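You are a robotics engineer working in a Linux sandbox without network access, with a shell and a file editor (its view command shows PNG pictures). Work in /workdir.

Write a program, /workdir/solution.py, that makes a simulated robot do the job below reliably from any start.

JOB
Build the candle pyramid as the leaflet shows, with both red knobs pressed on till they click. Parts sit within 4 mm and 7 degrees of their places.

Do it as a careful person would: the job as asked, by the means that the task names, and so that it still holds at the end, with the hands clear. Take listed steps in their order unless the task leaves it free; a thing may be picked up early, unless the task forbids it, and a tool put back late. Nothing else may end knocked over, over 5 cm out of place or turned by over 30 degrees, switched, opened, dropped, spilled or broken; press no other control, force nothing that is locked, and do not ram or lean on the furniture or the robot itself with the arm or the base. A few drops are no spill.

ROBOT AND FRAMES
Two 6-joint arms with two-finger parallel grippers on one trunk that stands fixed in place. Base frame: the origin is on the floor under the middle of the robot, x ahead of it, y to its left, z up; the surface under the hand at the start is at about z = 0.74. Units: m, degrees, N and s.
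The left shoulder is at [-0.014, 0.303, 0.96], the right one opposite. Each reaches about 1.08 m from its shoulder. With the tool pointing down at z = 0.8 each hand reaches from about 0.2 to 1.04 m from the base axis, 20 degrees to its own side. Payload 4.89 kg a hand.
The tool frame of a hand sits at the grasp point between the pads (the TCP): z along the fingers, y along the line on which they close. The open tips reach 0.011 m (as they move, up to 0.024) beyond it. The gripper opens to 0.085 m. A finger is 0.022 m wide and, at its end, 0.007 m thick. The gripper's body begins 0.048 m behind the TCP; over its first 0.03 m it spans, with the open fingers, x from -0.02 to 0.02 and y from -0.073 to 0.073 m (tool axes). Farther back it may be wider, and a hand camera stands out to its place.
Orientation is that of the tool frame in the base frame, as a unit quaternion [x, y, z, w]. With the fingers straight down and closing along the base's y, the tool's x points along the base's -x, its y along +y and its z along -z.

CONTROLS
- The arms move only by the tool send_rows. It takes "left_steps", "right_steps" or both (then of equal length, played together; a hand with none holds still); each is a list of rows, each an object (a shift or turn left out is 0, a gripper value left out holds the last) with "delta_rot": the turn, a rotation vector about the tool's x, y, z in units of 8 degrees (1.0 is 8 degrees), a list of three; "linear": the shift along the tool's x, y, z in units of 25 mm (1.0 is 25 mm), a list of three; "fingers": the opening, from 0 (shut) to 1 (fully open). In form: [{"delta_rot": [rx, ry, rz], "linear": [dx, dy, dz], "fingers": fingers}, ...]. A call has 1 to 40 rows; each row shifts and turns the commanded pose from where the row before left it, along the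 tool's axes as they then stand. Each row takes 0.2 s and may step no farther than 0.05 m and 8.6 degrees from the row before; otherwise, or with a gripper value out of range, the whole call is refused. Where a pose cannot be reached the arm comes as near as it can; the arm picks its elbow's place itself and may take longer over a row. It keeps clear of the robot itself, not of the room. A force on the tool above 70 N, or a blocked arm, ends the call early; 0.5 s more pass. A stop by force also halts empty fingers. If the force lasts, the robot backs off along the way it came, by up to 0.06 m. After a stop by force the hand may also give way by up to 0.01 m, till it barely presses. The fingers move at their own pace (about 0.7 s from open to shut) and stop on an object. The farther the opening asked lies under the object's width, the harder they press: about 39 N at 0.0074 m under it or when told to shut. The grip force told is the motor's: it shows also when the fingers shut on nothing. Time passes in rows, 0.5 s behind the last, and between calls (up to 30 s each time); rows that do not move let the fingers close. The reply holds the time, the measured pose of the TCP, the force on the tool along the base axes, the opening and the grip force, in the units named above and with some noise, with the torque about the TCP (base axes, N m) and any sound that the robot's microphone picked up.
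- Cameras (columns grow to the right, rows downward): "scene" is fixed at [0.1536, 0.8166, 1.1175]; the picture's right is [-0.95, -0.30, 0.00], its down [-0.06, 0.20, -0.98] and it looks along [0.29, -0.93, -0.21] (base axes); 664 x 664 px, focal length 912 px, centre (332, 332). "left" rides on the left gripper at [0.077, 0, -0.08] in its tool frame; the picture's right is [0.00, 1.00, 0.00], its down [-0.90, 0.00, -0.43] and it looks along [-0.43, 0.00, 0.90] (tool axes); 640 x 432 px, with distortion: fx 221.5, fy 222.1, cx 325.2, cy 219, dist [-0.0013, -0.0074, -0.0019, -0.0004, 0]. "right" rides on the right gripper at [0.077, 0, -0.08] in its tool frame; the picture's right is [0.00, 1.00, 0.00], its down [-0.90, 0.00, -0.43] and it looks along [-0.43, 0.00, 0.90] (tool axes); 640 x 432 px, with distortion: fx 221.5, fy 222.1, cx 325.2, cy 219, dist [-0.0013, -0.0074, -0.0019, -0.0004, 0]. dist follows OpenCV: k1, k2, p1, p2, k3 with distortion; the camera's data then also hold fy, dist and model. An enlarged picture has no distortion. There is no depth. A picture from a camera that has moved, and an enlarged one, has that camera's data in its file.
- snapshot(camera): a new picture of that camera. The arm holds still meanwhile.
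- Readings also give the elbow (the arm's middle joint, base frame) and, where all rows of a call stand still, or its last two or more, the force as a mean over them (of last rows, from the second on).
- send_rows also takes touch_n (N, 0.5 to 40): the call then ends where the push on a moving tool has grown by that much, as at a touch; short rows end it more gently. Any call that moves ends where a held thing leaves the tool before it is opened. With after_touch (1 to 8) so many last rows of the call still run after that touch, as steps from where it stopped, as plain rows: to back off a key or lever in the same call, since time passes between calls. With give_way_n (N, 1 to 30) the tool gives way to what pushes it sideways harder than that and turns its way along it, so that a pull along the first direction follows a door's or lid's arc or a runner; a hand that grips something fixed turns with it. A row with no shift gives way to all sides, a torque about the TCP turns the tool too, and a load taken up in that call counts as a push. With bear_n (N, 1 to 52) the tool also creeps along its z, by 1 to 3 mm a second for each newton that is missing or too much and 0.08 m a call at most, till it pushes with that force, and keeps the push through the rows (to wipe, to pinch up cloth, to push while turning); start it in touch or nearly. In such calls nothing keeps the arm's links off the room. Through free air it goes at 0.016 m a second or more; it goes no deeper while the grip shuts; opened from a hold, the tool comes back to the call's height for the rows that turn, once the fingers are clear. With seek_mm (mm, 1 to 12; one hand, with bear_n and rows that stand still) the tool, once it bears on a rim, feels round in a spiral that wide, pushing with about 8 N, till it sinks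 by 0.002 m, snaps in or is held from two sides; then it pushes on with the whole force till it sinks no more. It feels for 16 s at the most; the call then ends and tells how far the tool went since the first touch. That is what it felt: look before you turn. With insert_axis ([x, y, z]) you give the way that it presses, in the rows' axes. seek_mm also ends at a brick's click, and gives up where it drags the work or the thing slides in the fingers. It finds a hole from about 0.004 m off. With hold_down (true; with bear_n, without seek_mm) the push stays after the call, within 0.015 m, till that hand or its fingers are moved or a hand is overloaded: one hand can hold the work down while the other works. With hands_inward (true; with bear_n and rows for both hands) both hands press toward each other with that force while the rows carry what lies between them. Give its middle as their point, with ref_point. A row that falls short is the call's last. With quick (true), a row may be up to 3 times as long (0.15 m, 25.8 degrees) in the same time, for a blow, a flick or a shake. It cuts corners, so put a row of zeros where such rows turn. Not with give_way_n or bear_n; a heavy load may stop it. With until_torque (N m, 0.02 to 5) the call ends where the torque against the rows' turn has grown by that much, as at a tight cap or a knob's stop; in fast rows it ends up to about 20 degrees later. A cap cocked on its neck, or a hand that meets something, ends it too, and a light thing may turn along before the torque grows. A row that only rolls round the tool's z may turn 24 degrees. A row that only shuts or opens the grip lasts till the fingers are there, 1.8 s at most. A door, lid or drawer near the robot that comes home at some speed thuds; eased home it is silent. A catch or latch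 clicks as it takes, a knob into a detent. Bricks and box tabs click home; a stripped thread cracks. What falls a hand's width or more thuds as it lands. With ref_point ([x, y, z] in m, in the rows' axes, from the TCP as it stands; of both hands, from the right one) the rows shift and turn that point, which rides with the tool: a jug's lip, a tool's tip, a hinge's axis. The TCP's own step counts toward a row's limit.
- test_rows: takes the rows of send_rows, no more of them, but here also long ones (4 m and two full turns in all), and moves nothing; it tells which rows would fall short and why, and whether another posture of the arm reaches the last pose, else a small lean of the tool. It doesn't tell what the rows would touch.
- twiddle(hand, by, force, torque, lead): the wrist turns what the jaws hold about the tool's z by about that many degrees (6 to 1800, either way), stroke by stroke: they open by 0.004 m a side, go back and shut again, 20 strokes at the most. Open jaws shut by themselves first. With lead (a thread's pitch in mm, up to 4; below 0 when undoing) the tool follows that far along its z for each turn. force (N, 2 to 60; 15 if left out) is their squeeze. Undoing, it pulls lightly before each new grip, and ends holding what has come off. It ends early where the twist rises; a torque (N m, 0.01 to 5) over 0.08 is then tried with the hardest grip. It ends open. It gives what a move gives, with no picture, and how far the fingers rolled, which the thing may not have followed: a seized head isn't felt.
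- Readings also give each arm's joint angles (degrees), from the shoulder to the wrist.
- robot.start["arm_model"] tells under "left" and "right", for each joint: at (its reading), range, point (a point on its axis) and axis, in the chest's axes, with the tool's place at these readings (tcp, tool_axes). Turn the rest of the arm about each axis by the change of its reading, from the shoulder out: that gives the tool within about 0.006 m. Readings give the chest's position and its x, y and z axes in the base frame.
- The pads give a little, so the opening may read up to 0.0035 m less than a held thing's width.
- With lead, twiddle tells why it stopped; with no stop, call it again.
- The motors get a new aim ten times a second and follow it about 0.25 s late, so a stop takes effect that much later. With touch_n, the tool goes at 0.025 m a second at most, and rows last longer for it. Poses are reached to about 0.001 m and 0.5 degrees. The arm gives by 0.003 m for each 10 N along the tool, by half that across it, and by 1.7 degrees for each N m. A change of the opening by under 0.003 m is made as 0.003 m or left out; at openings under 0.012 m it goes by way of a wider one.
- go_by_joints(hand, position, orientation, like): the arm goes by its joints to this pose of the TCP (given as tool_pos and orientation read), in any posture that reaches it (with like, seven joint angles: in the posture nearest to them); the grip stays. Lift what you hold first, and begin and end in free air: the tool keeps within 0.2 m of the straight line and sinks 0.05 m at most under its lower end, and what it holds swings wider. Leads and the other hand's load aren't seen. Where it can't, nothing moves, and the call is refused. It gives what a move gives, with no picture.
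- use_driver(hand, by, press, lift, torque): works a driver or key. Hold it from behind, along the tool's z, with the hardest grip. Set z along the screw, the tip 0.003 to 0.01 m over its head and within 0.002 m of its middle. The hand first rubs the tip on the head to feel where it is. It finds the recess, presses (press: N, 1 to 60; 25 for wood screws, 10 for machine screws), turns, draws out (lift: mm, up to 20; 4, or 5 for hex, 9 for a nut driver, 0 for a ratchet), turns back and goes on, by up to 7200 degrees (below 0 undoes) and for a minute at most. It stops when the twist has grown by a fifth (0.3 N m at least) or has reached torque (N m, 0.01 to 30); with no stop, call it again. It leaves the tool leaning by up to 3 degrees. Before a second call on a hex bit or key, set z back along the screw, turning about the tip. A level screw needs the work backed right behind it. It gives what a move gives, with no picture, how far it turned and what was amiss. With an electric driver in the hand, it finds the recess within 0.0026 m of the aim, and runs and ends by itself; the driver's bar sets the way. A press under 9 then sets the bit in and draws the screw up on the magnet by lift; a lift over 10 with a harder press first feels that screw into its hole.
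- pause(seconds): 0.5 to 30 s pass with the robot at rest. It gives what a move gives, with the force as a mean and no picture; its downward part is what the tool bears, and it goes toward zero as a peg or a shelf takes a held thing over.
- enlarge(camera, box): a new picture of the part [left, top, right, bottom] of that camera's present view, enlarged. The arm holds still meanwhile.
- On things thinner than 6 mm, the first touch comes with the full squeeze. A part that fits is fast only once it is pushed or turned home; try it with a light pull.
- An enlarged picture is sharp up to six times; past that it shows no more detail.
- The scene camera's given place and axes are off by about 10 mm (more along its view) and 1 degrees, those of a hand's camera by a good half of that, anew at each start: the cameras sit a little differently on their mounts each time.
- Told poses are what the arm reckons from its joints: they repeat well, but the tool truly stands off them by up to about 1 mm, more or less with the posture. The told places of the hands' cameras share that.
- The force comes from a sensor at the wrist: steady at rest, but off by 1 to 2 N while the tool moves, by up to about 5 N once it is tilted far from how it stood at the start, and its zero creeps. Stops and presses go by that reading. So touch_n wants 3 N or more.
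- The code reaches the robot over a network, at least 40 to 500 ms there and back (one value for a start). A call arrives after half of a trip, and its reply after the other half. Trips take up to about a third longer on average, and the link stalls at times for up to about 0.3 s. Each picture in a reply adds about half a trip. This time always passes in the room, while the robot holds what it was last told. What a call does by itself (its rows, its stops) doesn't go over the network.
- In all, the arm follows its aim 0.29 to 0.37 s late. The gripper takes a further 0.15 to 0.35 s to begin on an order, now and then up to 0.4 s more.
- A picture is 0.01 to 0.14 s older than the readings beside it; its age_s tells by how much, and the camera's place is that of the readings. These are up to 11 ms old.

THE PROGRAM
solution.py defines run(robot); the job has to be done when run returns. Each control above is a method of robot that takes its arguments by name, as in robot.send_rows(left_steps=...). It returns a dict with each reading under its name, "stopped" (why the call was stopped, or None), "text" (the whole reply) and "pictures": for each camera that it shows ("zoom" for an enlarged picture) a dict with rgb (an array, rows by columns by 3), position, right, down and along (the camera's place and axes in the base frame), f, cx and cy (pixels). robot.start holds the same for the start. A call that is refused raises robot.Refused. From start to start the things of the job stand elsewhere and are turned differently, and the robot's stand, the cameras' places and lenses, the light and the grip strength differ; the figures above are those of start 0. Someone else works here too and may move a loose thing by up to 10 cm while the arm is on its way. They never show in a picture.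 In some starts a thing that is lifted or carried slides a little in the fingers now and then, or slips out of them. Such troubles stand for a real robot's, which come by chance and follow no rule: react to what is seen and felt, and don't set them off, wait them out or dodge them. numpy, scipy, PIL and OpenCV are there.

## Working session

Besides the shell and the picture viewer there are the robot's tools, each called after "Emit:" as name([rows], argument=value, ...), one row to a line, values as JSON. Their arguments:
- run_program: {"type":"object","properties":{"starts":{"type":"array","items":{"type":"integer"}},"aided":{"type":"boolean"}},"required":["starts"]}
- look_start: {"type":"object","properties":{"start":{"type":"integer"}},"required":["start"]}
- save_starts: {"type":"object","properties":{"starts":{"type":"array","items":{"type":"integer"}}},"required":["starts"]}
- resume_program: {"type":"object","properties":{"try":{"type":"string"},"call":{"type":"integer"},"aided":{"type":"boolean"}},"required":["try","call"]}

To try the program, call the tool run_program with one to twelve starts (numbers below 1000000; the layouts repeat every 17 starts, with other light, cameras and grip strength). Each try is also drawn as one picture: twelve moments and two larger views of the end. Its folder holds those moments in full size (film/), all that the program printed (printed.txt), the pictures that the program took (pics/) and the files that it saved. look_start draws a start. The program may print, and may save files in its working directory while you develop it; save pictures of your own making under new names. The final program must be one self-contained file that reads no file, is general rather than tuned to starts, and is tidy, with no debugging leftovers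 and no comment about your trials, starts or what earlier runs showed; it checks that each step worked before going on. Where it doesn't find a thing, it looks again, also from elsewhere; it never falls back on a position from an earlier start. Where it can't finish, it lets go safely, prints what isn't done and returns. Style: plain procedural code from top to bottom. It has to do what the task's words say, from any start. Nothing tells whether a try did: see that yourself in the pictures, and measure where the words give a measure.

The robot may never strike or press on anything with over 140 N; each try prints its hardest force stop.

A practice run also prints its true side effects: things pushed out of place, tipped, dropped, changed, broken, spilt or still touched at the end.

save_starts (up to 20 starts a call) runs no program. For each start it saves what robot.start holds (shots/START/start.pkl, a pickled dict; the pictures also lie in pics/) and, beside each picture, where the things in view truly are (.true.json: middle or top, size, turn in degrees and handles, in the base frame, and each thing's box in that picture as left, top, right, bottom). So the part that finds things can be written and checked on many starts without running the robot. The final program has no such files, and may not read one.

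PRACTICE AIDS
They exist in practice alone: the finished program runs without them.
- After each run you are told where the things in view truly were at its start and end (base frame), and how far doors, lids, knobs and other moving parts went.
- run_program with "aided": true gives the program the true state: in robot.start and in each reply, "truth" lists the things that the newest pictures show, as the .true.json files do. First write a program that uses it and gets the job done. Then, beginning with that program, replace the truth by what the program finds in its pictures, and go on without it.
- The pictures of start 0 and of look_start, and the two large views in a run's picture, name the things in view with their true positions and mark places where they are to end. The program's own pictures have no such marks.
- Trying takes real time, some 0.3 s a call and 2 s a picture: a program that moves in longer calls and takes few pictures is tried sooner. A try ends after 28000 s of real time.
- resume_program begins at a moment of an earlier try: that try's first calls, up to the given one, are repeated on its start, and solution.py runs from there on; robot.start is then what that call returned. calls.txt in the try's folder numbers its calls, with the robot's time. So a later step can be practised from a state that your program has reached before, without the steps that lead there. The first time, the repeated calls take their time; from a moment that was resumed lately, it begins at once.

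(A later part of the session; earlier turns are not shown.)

View /workdir/v/m.png

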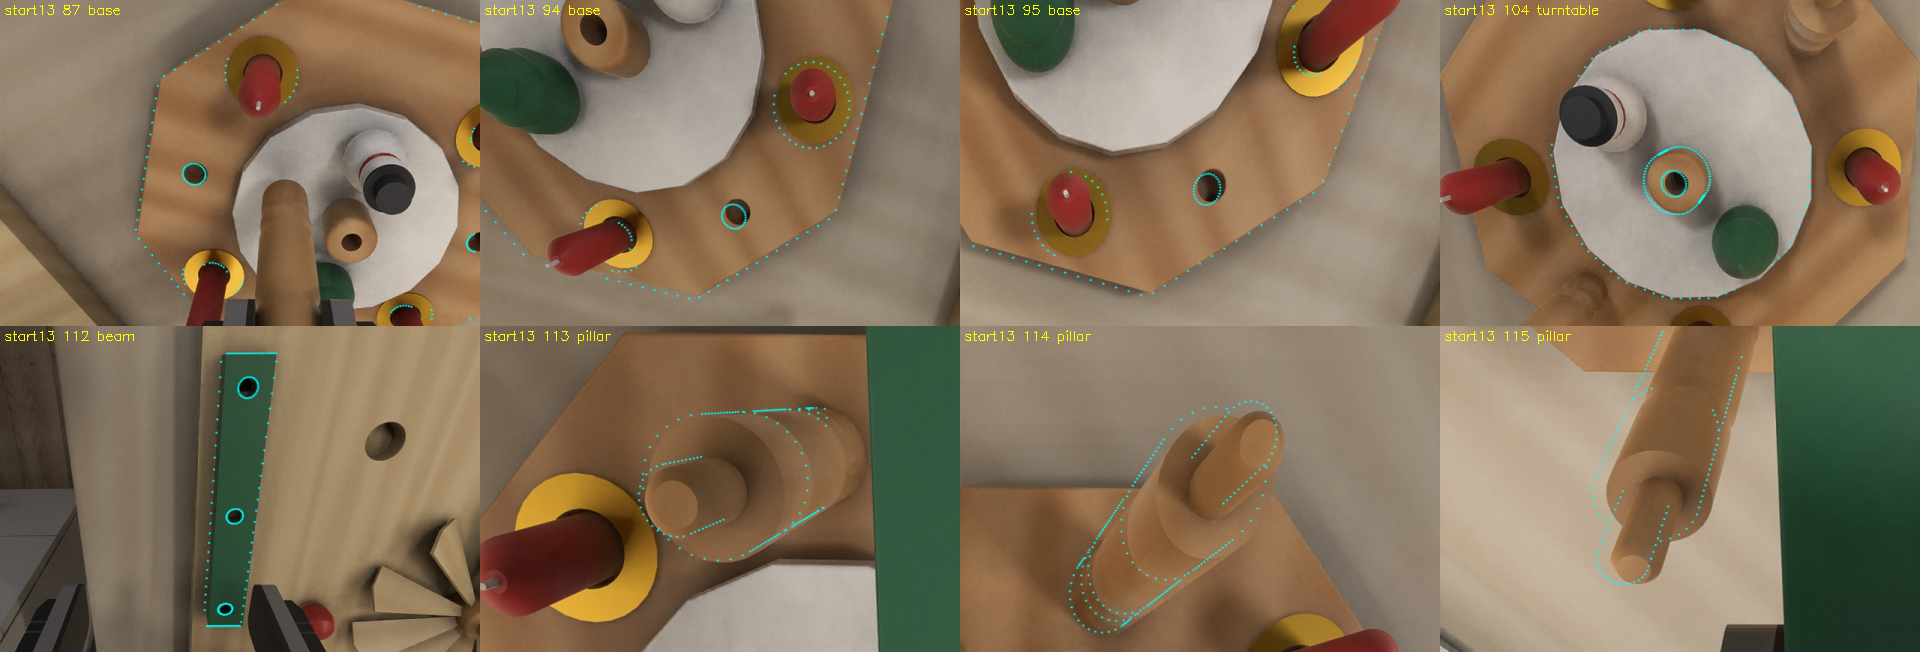

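```bash
cd /workdir/dev; wc -l *.py | tail -40; cat a_head.py b_shapes.py
```

```text
   103 a_head.py
   173 b_shapes.py
   157 c_arm.py
   159 d_see.py
    42 dev.py
   301 e_find.py
    14 ex4.py
    32 ex5.py
   225 f_plan.py
   103 g_start.py
    96 h_work.py
   136 i_hands.py
   254 j_build.py
    21 lint.py
    51 off.py
     9 ov.py
     7 sub.py
    23 t10.py
    19 t11.py
    12 t12.py
    15 t13.py
    19 t14.py
     7 t15.py
     6 t16.py
    27 t17.py
    13 t18.py
    34 t19.py
    27 t20.py
     4 t21.py
    25 t22.py
    28 t23.py
     9 t24.py
    15 t5.py
    15 t6.py
    11 t7.py
    15 t8.py
    24 t9.py
  2231 total
"""Build the candle pyramid: turntable, figures, candles, pillars, spindle, beam, knobs, vane wheel.

Poses are 4 x 4 matrices in the base frame, in metres; shapes are given in millimetres. A part's
frame lies in the middle of its lower end, with z along its axis.
"""
import functools
import itertools

import cv2
import numpy as np
from scipy import ndimage
from scipy.optimize import least_squares
from scipy.spatial import cKDTree
from scipy.spatial.distance import cdist
from scipy.spatial.transform import Rotation

MM = 0.001
X, Y, Z = np.eye(3)
HANDS = ('left', 'right')
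SIDE = {'left': -1, 'right': 1}
TABLE, BOARD, BASE = 0.740, 0.758, 0.760
RED, GREEN, ORANGE, WHITE, BLACK, PALE, BRASS, BARE = range(8)

command, reading, shoulder, lens, mount, table_colour, world = {}, {}, {}, {}, {}, {}, {}
parts, failed, mistaken, sounds = [], [], [], []


class Trouble(Exception):
    """A step did not work out."""


# ---------------------------------------------------------------- geometry

def unit(v):
    v = np.asarray(v, float)
    return v / np.maximum(np.linalg.norm(v, axis=-1, keepdims=True), 1e-12)


def turn(axis, degrees):
    x, y, z = unit(axis)
    cross, a = np.array([[0, -z, y], [z, 0, -x], [-y, x, 0]]), np.radians(degrees)
    return np.eye(3) + np.sin(a) * cross + (1 - np.cos(a)) * cross @ cross


def frame(position=(0, 0, 0), axes=np.eye(3)):
    pose = np.eye(4)
    pose[:3, :3], pose[:3, 3] = axes, position
    return pose


def shifted(pose, shift):
    return frame(pose[:3, 3] + shift, pose[:3, :3])


def nudged(pose, step):
    return pose @ frame(step[:3], Rotation.from_rotvec(step[3:]).as_matrix())


def inv(pose):
    return frame(-pose[:3, :3].T @ pose[:3, 3], pose[:3, :3].T)


def carry(pose, points):
    return np.asarray(points, float) @ pose[:3, :3].T + pose[:3, 3]


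def heading(v):
    return np.degrees(np.arctan2(v[1], v[0]))


def toward(degrees):
    return np.array([np.cos(np.radians(degrees)), np.sin(np.radians(degrees)), 0])


def wrap(angle, period=360):
    return (angle + period / 2) % period - period / 2


def angle_between(a, b):
    return np.degrees(np.arccos(np.clip(unit(a) @ unit(b), -1, 1)))


def raised(pose, height):
    return shifted(pose, height * Z)


def spun(pose, degrees):
    return pose @ frame(axes=turn(Z, degrees))


def tilt(pose):
    return angle_between(pose[:3, 2], Z)


def apart(a, b):
    """Distance between two poses, seen from above."""
    return np.linalg.norm((a - b)[:2, 3])


def pointing(yaw, lean=0.0, roll=0.0):
    """Tool axes with the fingers down, leaning toward the heading yaw; the camera is behind them at roll 0."""
    return turn(Z, yaw) @ np.diag([-1.0, 1, -1]) @ turn(Y, -lean) @ turn(Z, roll)


# ---------------------------------------------------------------- shapes

def circle(x, y, z, radius, n=32):
    """Points and tangents of a level circle."""
    a = np.arange(n) * 2 * np.pi / n
    ring = np.column_stack([np.cos(a), np.sin(a), 0 * a])
    return np.hstack([[x, y, z] + radius * ring, ring[:, [1, 0, 2]] * [-1, 1, 0]])


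def lines(corners, n=10, closed=True):
    """Points and tangents along the lines from corner to corner."""
    corners, t = np.asarray(corners, float), (np.arange(n)[:, None] + 0.5) / n
    ends = zip(corners if closed else corners[:-1], np.roll(corners, -1, 0))
    return np.vstack([np.hstack([a + (b - a) * t, np.tile(unit(b - a), (n, 1))]) for a, b in ends])


def rectangle(half_x, half_y, z):
    return [(half_x, half_y, z), (-half_x, half_y, z), (-half_x, -half_y, z), (half_x, -half_y, z)]


def regular(n, radius, z, first=0.0):
    return [radius * toward(first + 360 * k / n) + z * Z for k in range(n)]


def grid(*ranges, step=2.0):
    axes = [np.linspace(a, b, int(np.ceil((b - a) / step)) + 1) for a, b in ranges]
    return np.stack(np.meshgrid(*axes), -1).reshape(-1, len(axes))


def box_skin(half_x, half_y, low, high, step=2.0):
    points = grid((-half_x, half_x), (-half_y, half_y), (low, high), step=step)
    return points[(abs(points[:, 0]) == half_x) | (abs(points[:, 1]) == half_y) | np.isin(points[:, 2], (low, high))]


def turned_skin(profile, step=2.0):
    corners = np.array([(0, profile[0][1]), *profile, (0, profile[-1][1])], float)
    rings = [np.linspace(a, b, int(np.linalg.norm(b - a) / step) + 2)[1:] for a, b in zip(corners, corners[1:])]
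    return np.vstack([circle(0, 0, z, r, int(2 * np.pi * r / step) + 1)[:, :3] for r, z in np.vstack(rings)])


def turned_outline(profile, eye, creases=()):
    """Points and tangents of the outline that a turned shape shows to the eye, and of the creases at these heights."""
    profile = np.array([(0, profile[0][1]), *profile, (0, profile[-1][1])], float)
    along = unit(np.diff(profile, axis=0))
    normals, bearing, far = along[:, ::-1] * [1, -1], np.arctan2(eye[1], eye[0]), np.hypot(eye[0], eye[1])
    spacing = max(1.0, (profile[-1, 1] - profile[0, 1]) / 70)
    curves = []
    for i, (nr, nz) in enumerate(normals):
        (r, z), end = profile[i], profile[i + 1]
        grazing = (nr * r - nz * (eye[2] - z)) / max(nr * far, 1e-9)
        n = int(np.linalg.norm(end - profile[i]) / spacing)
        if abs(grazing) < 1 and n:
            line = profile[i] + (end - profile[i]) * (np.arange(n)[:, None] + 0.5) / n
            for a in bearing + np.arccos(grazing) * np.array([1, -1]):
                plane = np.array([[np.cos(a), np.sin(a), 0], Z])
                curves.append(np.hstack([line @ plane, np.tile(along[i] @ plane, (n, 1))]))
        if i:
            ring = circle(0, 0, z, r, int(np.clip(6 * r / spacing, 32, 64)))
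            below, above = ((ring[:, :2] @ eye[:2] / r - r) * m[0] + (eye[2] - z) * m[1] > 0 for m in normals[i - 1:i + 1])
            bulges = normals[i - 1] @ along[i] < 0
            curves.append(ring[(below != above) & bulges | (below | above) & (z in creases)])
    return unhidden(np.vstack(curves), profile, eye)


def unhidden(curves, profile, eye):
    """Those points of the curves that the turned shape does not hide from the eye."""
    profile = np.array(profile, float)
    ray = curves[:, None, :3] + unit(eye - curves[:, :3])[:, None] * np.geomspace(0.7, 120, 40)[:, None]
    radius = np.interp(ray[..., 2], profile[:, 1] + 1e-4 * np.arange(len(profile)), profile[:, 0], left=0, right=0)
    return curves[~(np.hypot(ray[..., 0], ray[..., 1]) < radius - 0.1).any(1)]


def facing(curves, eye):
    """Tells where the outer side of an anticlockwise level curve faces the eye."""
    return (np.cross(curves[:, 3:], Z) * (eye - curves[:, :3])).sum(1) > 0


CUPS = [(51, 51), (-51, 51), (-51, -51), (51, -51)]
POSTS = [(70, 0), (-70, 0)]
NICHES = [(0, 33), (0, -33)]
PEG = [(3, 0), (4, 1.3), (4, 7)]
PROFILE = {
    'tree': PEG + [(9, 7), (9, 12), (13, 12), (13, 21), (8, 28), (11, 28), (11, 33), (5, 41), (7.5, 41), (1, 55)],
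    'snowman': PEG + [(9, 7), (10, 10), (12.5, 14), (12.5, 22), (10.5, 26.3), (7.5, 29), (8.5, 30.5), (7.3, 32),
                      (8.5, 34.5), (9, 37.7), (8.1, 40.8), (6.2, 43.6), (9, 43.6), (9, 45.5), (6, 45.5), (6, 53)],
    'candle': [(5.8, 0), (7, 2.2), (7, 57), (2, 63), (0.65, 63), (0.65, 69)],
    'pillar': [(3.7, 0), (4.85, 1.8), (4.85, 10), (9, 10), (9, 21), (7.5, 25.6), (9, 31.5), (7.5, 37.5), (9, 43), (9, 75),
               (7.5, 80), (9, 85), (9, 110), (4, 110), (4, 130), (2.7, 132)],
    'spindle': [(3, 0), (4, 1.5), (4, 138.5), (3, 140)],
    'turntable': [(8.6, 0), (10, 2), (10, 11), (50.5, 11), (50.5, 19), (11, 19), (11, 38), (10, 39)],
    'knob': [(8, 0), (11.3, 4.6), (12, 12.6), (9, 18.8), (3, 21)],
    'wheel': [(14, 0), (14, 20), (9, 22), (9, 38.7), (7.7, 40)]}
CREASES = {'tree': (12,), 'snowman': (29, 32), 'knob': (18.8,)}
VANE = [(15, -3.4, 11.1), (78.2, -13.2, 4.9), (82.1, -0.3, 13.1), (78.3, 13.2, 19.9), (15, 3.4, 13.1)]
PLATE = {'small board': (85, 115), 'large board': (135, 140)}
LEAFLET = np.array([(0, 210, 2), (0, -210, 2), (155, -210, 282), (155, 210, 282)])


def outline(kind, eye):
    """Points (mm) and tangents of the edges that a thing shows to an eye at this place in its frame."""
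    if kind == 'base':
        rings = [(x, y, 1.4, 14.9, 7.6) for x, y in CUPS] + [(0, 0, 2.2, 21.9, 10.7)]
        outer, inner = (np.vstack([circle(*ring[:3], ring[k]) for ring in rings]) for k in (3, 4))
        return np.vstack([outer[~facing(outer, eye)], inner[facing(inner, eye)], lines(regular(8, 99.55, 0, 22.5), 14),
                          *[circle(x, y, 0, 5.15) for x, y in POSTS]])
    if kind in PLATE:
        return lines(rectangle(*PLATE[kind], 0), 40)
    if kind == 'leaflet':
        return lines(LEAFLET, 40)
    if kind == 'beam':
        top, low = lines(rectangle(85, 12, 12), 24), lines(rectangle(85, 12, 0), 24)
        return np.vstack([top[~facing(top, eye)], low[facing(low, eye)], *[circle(x, 0, 12, 4.8) for x in (-70, 0, 70)]])
    if kind == 'turntable':
        hub = PROFILE[kind][5:]
        top, low = (lines(regular(16, 51, z, 11.25), 5) for z in (19, 11))
        disc = np.vstack([top[~facing(top, eye)], low[facing(low, eye)], *[circle(x, y, 19, 4.4) for x, y in NICHES]])
        return np.vstack([turned_outline(hub, eye, (19,)), circle(0, 0, 39, 4.5), unhidden(disc, hub, eye)])
    curves = turned_outline(PROFILE[kind], eye, CREASES.get(kind, ()))
    if kind == 'wheel':
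        vanes = np.vstack([lines(np.array(VANE) @ turn(Z, 36 * k).T, 4, closed=False) for k in range(10)])
        return np.vstack([curves[curves[:, 2] > 15], unhidden(vanes, PROFILE[kind], eye)])
    return curves


def make_skin(kind):
    """Points (m) all over a thing's surface."""
    if kind == 'base':
        points = grid((-92, 92), (-92, 92), (1, 1), step=2.5)
        rim = [lines(regular(8, 99.55, z, 22.5), 32)[:, :3] for z in (0, -4, -8, -12, -16)]
        return np.vstack([points[abs(points[:, :2]).sum(1) < 130], *rim]) * MM
    if kind in PLATE:
        points = box_skin(*PLATE[kind], -18, 0, 2.5)
        return points[points[:, 2] > -18] * MM
    if kind == 'leaflet':
        return (LEAFLET[1] + grid((0, 1), (0, 1), step=0.015) @ (LEAFLET[[0, 2]] - LEAFLET[1])) * MM
    if kind == 'beam':
        return box_skin(85, 12, 0, 12) * MM
    points = turned_skin(PROFILE[kind])
    if kind == 'wheel':
        vane = np.vstack([np.linspace(VANE[0], VANE[1], 20) * (1 - t) + np.linspace(VANE[4], VANE[3], 20) * t
                          for t in np.linspace(0, 1, 7)] + [VANE])
        points = np.vstack([points] + [vane @ turn(Z, 36 * k).T for k in range(10)])
    return points * MM


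SKIN = {kind: make_skin(kind) for kind in [*PROFILE, *PLATE, 'beam', 'base', 'leaflet']}
CAMERA = frame([0.077, 0, -0.0796], np.column_stack([Y, unit([-0.9028, 0, -0.43]), unit([-0.43, 0, 0.9028])]))
BULK = MM * np.array([(0, 0, 0, 30), (0, 45, -50, 20), (0, -45, -50, 20), (0, 0, -100, 45), (0, 0, -170, 42),
                      (82, 0, -102, 25), (-44, 0, -105, 25)])


def finger_reach(width):
    """How far the finger tips stand beyond the TCP at this opening."""
    return np.interp(width, [0.008, 0.026, 0.038, 0.060, 0.085], [0.024, 0.0232, 0.022, 0.018, 0.011])


@functools.lru_cache(maxsize=64)
def hand_balls(width):
    """The gripper as balls (x, y, z, radius) in the tool frame."""
    half, tip = width / 2 / MM, finger_reach(width) / MM
    finger = [(x, half + y, tip - 0.5, 0.5) for x in (-10.5, 0, 10.5) for y in (0.5, 6.5)]
    finger += [(x, half + 3.5, tip - z, 3.5) for x in (-7.5, -2.5, 2.5, 7.5) for z in (3.5, 8, 13, 20, 27, 34)]
    finger += [(x, half + 9.5, tip - z, 4) for x in (-4, 4) for z in (10.5, 17, 24, 31, 38)]
    for x, t in itertools.product((-10, 10), np.linspace(0, 1, 5)):
        finger += [(x, half + 8 + t * (6 - half), tip - 45 - t * (tip + 36), 8),
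                   (x, half + 23 + t * (37 - 0.8 * half), tip - 53 - t * (35 + 0.3 * half), 9)]
    finger += [(x, y, -z, 15) for x in (-4, 4) for y, z in ((9, 63), (28, 82), (12, 88))]
    finger += [(x, y, -53.5, 6) for x in (-15, 15) for y in (0, 8, 16)]
    body = [(0, 0, -z, 40) for z in (128, 150, 175, 200)] + [(*(24 * toward(a))[:2], -116, 15) for a in range(0, 360, 45)]
    body += [(82, 0, -102, 21), (52, 0, -116, 12), (-44, 0, -96, 21), (-44, 0, -114, 21)]
    return np.vstack([finger, np.multiply(finger, [1, -1, 1, 1]), body]) * MM
```

```bash
cd /workdir/dev; cat c_arm.py d_see.py
```

```text
# ---------------------------------------------------------------- the arms

def other(hand):
    return HANDS[hand == 'left']


def posture(hand, pose):
    """The arm's swing and its wrist's pitch, bend and roll at a tool pose, its stretch, and the lower links as balls."""
    side, (x, _, z, tcp) = SIDE[hand], pose[:3].T
    wrist = tcp - 0.242 * z
    out = wrist - shoulder[hand]
    swing = heading(out) - side * np.degrees(np.arcsin(min(1, 0.134 / np.hypot(out[0], out[1]))))
    ahead, across = toward(swing), toward(swing + 90)
    link = unit([z[1] * across[2] - z[2] * across[1], z[2] * across[0], z[0] * across[1] - z[1] * across[0]])
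    far, high = (out - 0.1 * link) @ ahead, (out - 0.1 * link)[2]
    stretch = np.hypot(far, high)
    pitch = np.degrees(np.arctan2(-link[2], link @ ahead))
    roll = side * np.degrees(np.arctan2(pose[:3, 1] @ link, -x @ link))
    angles = np.array([swing, pitch, angle_between(side * z, across), roll])
    slope = np.arctan2(high, far) - np.arccos(np.clip((stretch ** 2 + 0.392 ** 2 - 0.425 ** 2) / (0.784 * stretch), -1, 1))
    joint, forearm = wrist - 0.1 * link, np.cos(slope) * ahead + np.sin(slope) * Z
    centres = [wrist, wrist + 0.03 * link, joint, joint - side * 0.06 * across]
    centres += [joint - side * 0.127 * across - t * forearm for t in (0, 0.08, 0.16, 0.24)]
    return angles, stretch, np.column_stack([centres, np.full(len(centres), 0.058)])


def posture_axes(hand, angles):
    swing, pitch, bend, roll = angles
    return turn(Z, swing) @ turn(Y, pitch) @ turn(X, SIDE[hand] * (90 - bend)) @ pointing(0, 0, SIDE[hand] * roll)


def reachable(hand, pose, spare=0.0):
    """Tells whether a tool pose is within the joints' ranges, and clear of the upper arm, the stand and the other shoulder."""
    (swing, pitch, bend, roll), stretch, links = posture(hand, pose)
    if not (0.16 + spare < stretch < 0.810 - spare and abs(swing) < 80 and abs(pitch) < 80 and 25 < bend < 141 - 300 * spare
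            and abs(roll) < 173 - 500 * spare):
        return False
    centres, radii = np.vstack([carry(pose, BULK[:, :3]), links[:4, :3]]), np.r_[BULK[:, 3], links[:4, 3]] + spare
    elbow = links[4, :3] + 0.392 * unit(links[5, :3] - links[4, :3])
    upper = np.linspace(shoulder[hand], elbow, 12) + SIDE[hand] * 0.135 * toward(swing + 90)
    return ((cdist(centres, upper).min(1) > radii + 0.09).all() and np.hypot(upper[:, 0] + 0.15, upper[:, 1]).min() > 0.18
            and (np.hypot(*np.maximum(centres[:, ::2] - [0.15, 0.76], 0).T) > radii + 0.055).all()
            and np.linalg.norm(centres - shoulder[other(hand)], axis=1).min() > 0.3 and (links[2, :3] - shoulder[hand]) @ toward(swing) > 0.02)


def held(hand):
    return next((part for part in parts if part.get('hand') == hand), None)


def in_hand():
    return held('left') or held('right')


def built(*kinds):
    return [part for part in parts if 'seat' in part and part['kind'] in (kinds or [part['kind']])]


def move_base(pose):
    for part in built():
        part['pose'] = pose @ inv(world['base']) @ part['pose']
    world['base'] = pose


def forget(part):
    parts[:] = [kept for kept in parts if kept is not part]


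def note(reply):
    sounds.extend(line for line in reply['text'].splitlines() if line.startswith('heard'))
    for hand in HANDS:
        axes = Rotation.from_quat(reply[hand + '_orientation']).as_matrix()
        reading[hand] = dict(pose=frame(reply[hand + '_tool_pos'], axes), width=reply[hand + '_gripper_width'],
                             squeeze=reply[hand + '_gripper_force'], force=np.array(reply[hand + '_contact_force']))
        if held(hand):
            held(hand)['pose'] = reading[hand]['pose'] @ held(hand)['grip']
    return reply


def within_reach(hand, pose):
    """The pose, drawn toward the shoulder as far as the arm needs."""
    excess = posture(hand, pose)[1] - 0.811
    return shifted(pose, 1.2 * excess * unit((shoulder[hand] - pose[:3, 3]) * [1, 1, 0])) if excess > 0 else pose


def route(hand, start, goal, step=0.04):
    """Poses from start to goal, on an arc round the shoulder and with the wrist's joints turning evenly."""
    def coordinates(pose):
        out = pose[:3, 3] - shoulder[hand]
        return np.r_[np.hypot(out[0], out[1]), heading(out), out[2], posture(hand, pose)[0]]
    a, b = coordinates(start), coordinates(goal)
    n = int(np.linalg.norm((goal - start)[:3, 3]) / step) + 1
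    while True:
        poses = [frame(shoulder[hand] + c[0] * toward(c[1]) + c[2] * Z, posture_axes(hand, c[3:])) for c in np.linspace(a, b, n + 1)[1:]]
        poses = [within_reach(hand, pose) for pose in poses]
        excess = max(max(np.arccos(min(1, ((p * q)[:3, :3].sum() - 1) / 2)) / np.radians(8.4), np.linalg.norm((p - q)[:3, 3]) / 0.048)
                     for p, q in zip([within_reach(hand, start)] + poses, poses))
        if excess < 1:
            return poses
        n = max(n + 1, int(n * excess))


def rows_for(hand, poses):
    steps = [inv(last) @ pose for last, pose in zip([command[hand], *poses], poses)]
    return [{'linear': (step[:3, 3] / 0.025).tolist(),
             'delta_rot': (Rotation.from_matrix(step[:3, :3]).as_rotvec(degrees=True) / 8).tolist()} for step in steps]


def passable(robot, hand, poses):
    """Asks the robot whether the arm can go through these poses."""
    stride = len(poses) // 40 + 1
    reply = robot.test_rows(**{hand + '_steps': rows_for(hand, poses[::-stride][::-1])})
    if 'fall short' in reply['text']: log('   test', reply['text'])
    return 'fall short' not in reply['text']


def send(robot, hand, poses, width=None, rest=0, **options):
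    """Runs the tool through the poses, then through so many rows of rest; tells whether a touch ended it."""
    poses = (poses or [command[hand]]) + (poses or [command[hand]])[-1:] * rest
    for first in range(0, len(poses), 40):
        rows = rows_for(hand, poses[first:first + 40])
        if width is not None and not first:
            rows[0]['fingers'] = min(1.0, width / 0.085)
        reply = note(robot.send_rows(**{hand + '_steps': rows}, **options))
        goal, part = poses[first + len(rows) - 1], held(hand)
        astray = 'short' in reply['text'] or not options and np.linalg.norm((goal - reading[hand]['pose'])[:3, 3]) > 0.01
        command[hand] = reading[hand]['pose'] if reply['stopped'] or astray else goal
        if astray: log('   astray', (goal - reading[hand]['pose'])[:3, 3] / MM, reply['stopped'])
        if part and (reading[hand]['width'] < 0.003 or 'left the tool' in reply['text']):
            log('   lost', reply['stopped'], reading[hand]['width'], part['pose'][:3, 3], sounds)
            forget(part)
            raise Trouble(f"the {part['kind']} slipped out of the fingers")
        if reply['stopped'] and options:
            return True
        if reply['stopped'] or astray:
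            raise Trouble(f"the {hand} arm did not get there: {reply['stopped']}")
    return False


def go(robot, hand, goal, step=0.04, **options):
    return send(robot, hand, route(hand, command[hand], goal, step), **options)


def settle(robot, hand, goal):
    """Brings the tool to a pose near by, till the readings agree with it."""
    go(robot, hand, goal, step=0.02, rest=2)
    for _ in range(3):
        miss = (goal - reading[hand]['pose'])[:3, 3]
        if np.hypot(miss[0], miss[1]) < 0.2 * MM:
            break
        command[hand] = reading[hand]['pose']
        go(robot, hand, goal, rest=2)


def set_fingers(robot, hand, width):
    send(robot, hand, [], width=width, rest=1)
    return reading[hand]['width']

# ---------------------------------------------------------------- pictures

def as_view(hand, picture):
    tool = reading[hand]['pose']
    return dict(hand=hand, tool=tool, camera=tool @ mount[hand], width=reading[hand]['width'], f=picture['f'],
                centre=np.array([picture['cx'], picture['cy']]) - 0.5, size=np.array(picture['rgb'].shape[1::-1]),
                image=cv2.GaussianBlur(picture['rgb'].astype(np.float32), (0, 0), 0.7) + 8)


def project(view, points):
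    local = carry(inv(view['camera']), points)
    return view['centre'] + view['f'] * local[..., :2] / np.maximum(local[..., 2:], 0.01)


def box_round(hand, tool, points, margin):
    """The corners of the part of a hand camera's picture that shows these points."""
    local, size = carry(inv(tool @ mount[hand]), points), lens[hand]['size']
    depth = np.maximum(local[:, 2:], 0.03)
    pixels, pad = lens[hand]['centre'] + lens[hand]['f'] * local[:, :2] / depth, lens[hand]['f'] * margin / np.median(depth)
    low = np.clip(pixels.min(0) - pad, 0, size - 60)
    return low, np.clip(pixels.max(0) + pad, low + 60, size)


def look(robot, hand, points=None, thing=None, margin=0.012):
    """An undistorted picture from a hand's camera: all of its view, or enlarged on these points of a thing."""
    box = ((0, 0), lens[hand]['size']) if points is None else box_round(hand, reading[hand]['pose'], points, margin)
    view = as_view(hand, robot.enlarge(camera=hand, box=np.ravel(box).astype(int).tolist())['pictures']['zoom'])
    view['near'] = depth_map(view, [part for part in parts if part is not thing and (points is not None or 'hand' in part)])
    return view


def foreseen(hand, tool, points, thing):
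    """The share of a thing's points that the camera would see with the tool at this pose."""
    low, high = box_round(hand, tool, points, 0.01)
    view = dict(tool=tool, camera=tool @ mount[hand], width=reading[hand]['width'], f=3 * lens[hand]['f'],
                centre=3 * (lens[hand]['centre'] - low), size=np.int32(3 * (high - low)))
    others = [dict(part, pose=tool @ part['grip']) if part.get('hand') == hand else part for part in parts if part is not thing]
    view['near'] = depth_map(view, others)
    return in_sight(view, points).mean()


def aimed(point, distance, axes):
    """The tool pose with these axes whose camera looks at the point from this far."""
    return frame(point - axes @ (distance * CAMERA[:3, 2] + CAMERA[:3, 3]), axes)


def sample(image, pixels):
    flat = pixels.reshape(-1, pixels.shape[-2], 2).astype(np.float32)
    values = cv2.remap(image, flat, None, cv2.INTER_LINEAR, borderMode=cv2.BORDER_REPLICATE)
    return values.reshape(pixels.shape[:-1] + image.shape[2:])


def depth_map(view, others=()):
    """How near the view's own gripper and the other things are, at a quarter of the picture's size."""
    balls = hand_balls(round(view['width'], 3)).copy()
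    balls[:, :3] = carry(view['tool'], balls[:, :3])
    skins = [carry(thing['pose'], SKIN[thing['kind']][::2]) for thing in others]
    balls = np.vstack([balls] + [np.column_stack([skin, np.full(len(skin), 2 * MM)]) for skin in skins])
    depth, pixels = carry(inv(view['camera']), balls[:, :3])[:, 2], project(view, balls[:, :3]) / 4
    size = view['f'] * balls[:, 3] / np.maximum(depth, 0.01) / 4
    near = np.full(view['size'][::-1] // 4 + 1, 9, np.float32)
    shown = np.flatnonzero((depth > 0.04) & (abs(pixels - view['size'] / 8) < view['size'] / 8 + size[:, None]).all(1))
    for i in shown[np.argsort(-depth[shown])]:
        cv2.circle(near, (round(pixels[i, 0]), round(pixels[i, 1])), int(size[i] + 1), float(depth[i]), -1)
    return near


def in_sight(view, points):
    pixels, depth = project(view, points), carry(inv(view['camera']), points)[:, 2]
    inside = (pixels > 5).all(1) & (pixels < view['size'] - 6).all(1) & (depth > 0.04)
    cells = np.where(inside[:, None], pixels / 4 + 0.5, 0).astype(int)
    x, y, z = carry(inv(view['tool']), points).T
    pinched = (abs(abs(y) - view['width'] / 2) < 0.0015) & (abs(x) < 0.012) & (abs(z) < 0.026)
    return inside & ~pinched & (view['near'][cells[:, 1], cells[:, 0]] > depth - 0.004)


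# ---------------------------------------------------------------- fitting a shape to the edges in pictures

MIX = np.array([[1 / 3, 1 / 3, 1 / 3], [2, -2, 0], [0, 1.5, -1.5]], np.float32)


def edge_profiles(view, pixels, normals, reach):
    """Offsets along each normal, and how sharply brightness and colour change there."""
    offsets = np.arange(-np.ceil(reach) - 3, np.ceil(reach) + 3.1, 0.5)
    line, along = pixels[:, None] + offsets[:, None] * normals[:, None], normals[:, None, ::-1] * [1, -1]
    profile = np.mean([sample(view['image'], line + k * along) for k in (-1.5, 0, 1.5)], axis=0)
    slope = 2 * ndimage.gaussian_filter1d(profile, 1.5, axis=1, order=1) / ndimage.gaussian_filter1d(profile, 8, axis=1)
    return offsets, np.linalg.norm(slope @ MIX.T, axis=2)


def contour(thing, pose, view, anchor):
    """The visible edge points of a thing, their pixels and normals, and their shift for a nudge of the anchor."""
    curves = outline(thing['kind'], carry(inv(pose), view['camera'][:3, 3]) / MM)
    points = carry(pose, curves[:, :3] * MM)
    shown = in_sight(view, points) & (points[:, 2] > thing.get('floor', 0))
    points, tangents = points[shown], curves[shown, 3:] @ pose[:3, :3].T
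    pixels = project(view, points)
    normals = unit(project(view, points + 1e-4 * tangents) - pixels)[:, ::-1] * [1, -1]
    moves = [np.tile(axis, (len(points), 1)) for axis in anchor[:3, :3].T]
    moves += [np.cross(axis, points - anchor[:3, 3]) for axis in anchor[:3, :3].T]
    slopes = np.column_stack([((project(view, points + 1e-5 * m) - pixels) * normals).sum(1) / 1e-5 for m in moves])
    return pixels, normals, slopes


def edge_peaks(offsets, strength, reach):
    """For each profile the offset and strength of the sharpest edge near its middle."""
    rated = np.sqrt(strength) * np.exp(-0.5 * (offsets / reach) ** 2)
    crest = (strength[:, 1:-1] > strength[:, :-2]) & (strength[:, 1:-1] >= strength[:, 2:])
    best, rows = (rated[:, 1:-1] * crest).argmax(1) + 1, np.arange(len(strength))
    a, b, c = (strength[rows, best + k] for k in (-1, 0, 1))
    return offsets[best] + 0.25 * np.clip((c - a) / np.maximum(2 * b - a - c, 1e-9), -1, 1), b


def fit(thing, views, slack, anchor=None):
    """Moves a thing's pose onto the edges in the views; returns it and the share of its outline that was found.

    slack is how far off the pose may be, in mm along and degrees about the axes of the anchor.
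    """
    anchor = thing['pose'] if anchor is None else anchor
    sigma, local = np.r_[np.multiply(slack[:3], MM), np.radians(slack[3:])] + 1e-7, inv(anchor) @ thing['pose']

    def contours(step):
        moved = nudged(anchor, step)
        found = [(view, *contour(thing, moved @ local, view, moved)) for view in views]
        return [c for c in found if len(c[1]) >= 8]

    def refine(step, reaches):
        share = 0.0
        for reach in reaches:
            found = contours(step)
            if not found:
                return 0.0, step
            peaks = [edge_peaks(*edge_profiles(view, pixels, normals, reach), reach) for view, pixels, normals, _ in found]
            (miss, strength), slopes = np.hstack(peaks), np.vstack([c[3] for c in found])
            trust, change = np.clip((strength - 0.012) / 0.03, 0, 1), np.zeros(6)
            for _ in range(4):
                weight = trust / (1 + ((miss - slopes @ change) / (0.3 * reach)) ** 2) ** 2 / 4
                normal = slopes.T @ (weight[:, None] * slopes) + np.diag(sigma ** -2)
                change = np.linalg.solve(normal, slopes.T @ (weight * miss) - step / sigma ** 2)
            step, share = step + change, np.mean(trust * (abs(miss - slopes @ change) < 1.0))
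        return share, step

    # Many random poses are rated on the edge profiles, and the best few are refined.
    trials, rating = np.random.default_rng(0).normal(size=(3000, 6)) * sigma, np.zeros(3000)
    trials[0], blur = 0, 1.5
    for view, pixels, normals, slopes in contours(np.zeros(6)):
        shifts = trials @ slopes.T
        reach = min(60, np.percentile(abs(shifts), 99) + 2)
        offsets, strength = edge_profiles(view, pixels, normals, reach)
        blur = max(blur, reach / 10)
        strength = ndimage.maximum_filter1d(np.minimum(strength, 0.08), int(reach / 5) + 1, axis=1)
        cells = np.clip(np.round((shifts - offsets[0]) * 2), 0, len(offsets) - 1).astype(int)
        rating += ndimage.gaussian_filter1d(strength, reach / 10 + 1, axis=1)[np.arange(len(pixels)), cells].sum(1)
    starts = [trials[0], *trials[np.argsort(-rating)[:4]]]
    step = max((refine(start, (2 * blur, 1.4 * blur, blur, 2)) for start in starts), key=lambda result: result[0])[1]
    share, step = refine(step, (2, 1.5, 1.5))
    return nudged(anchor, step) @ local, share
```

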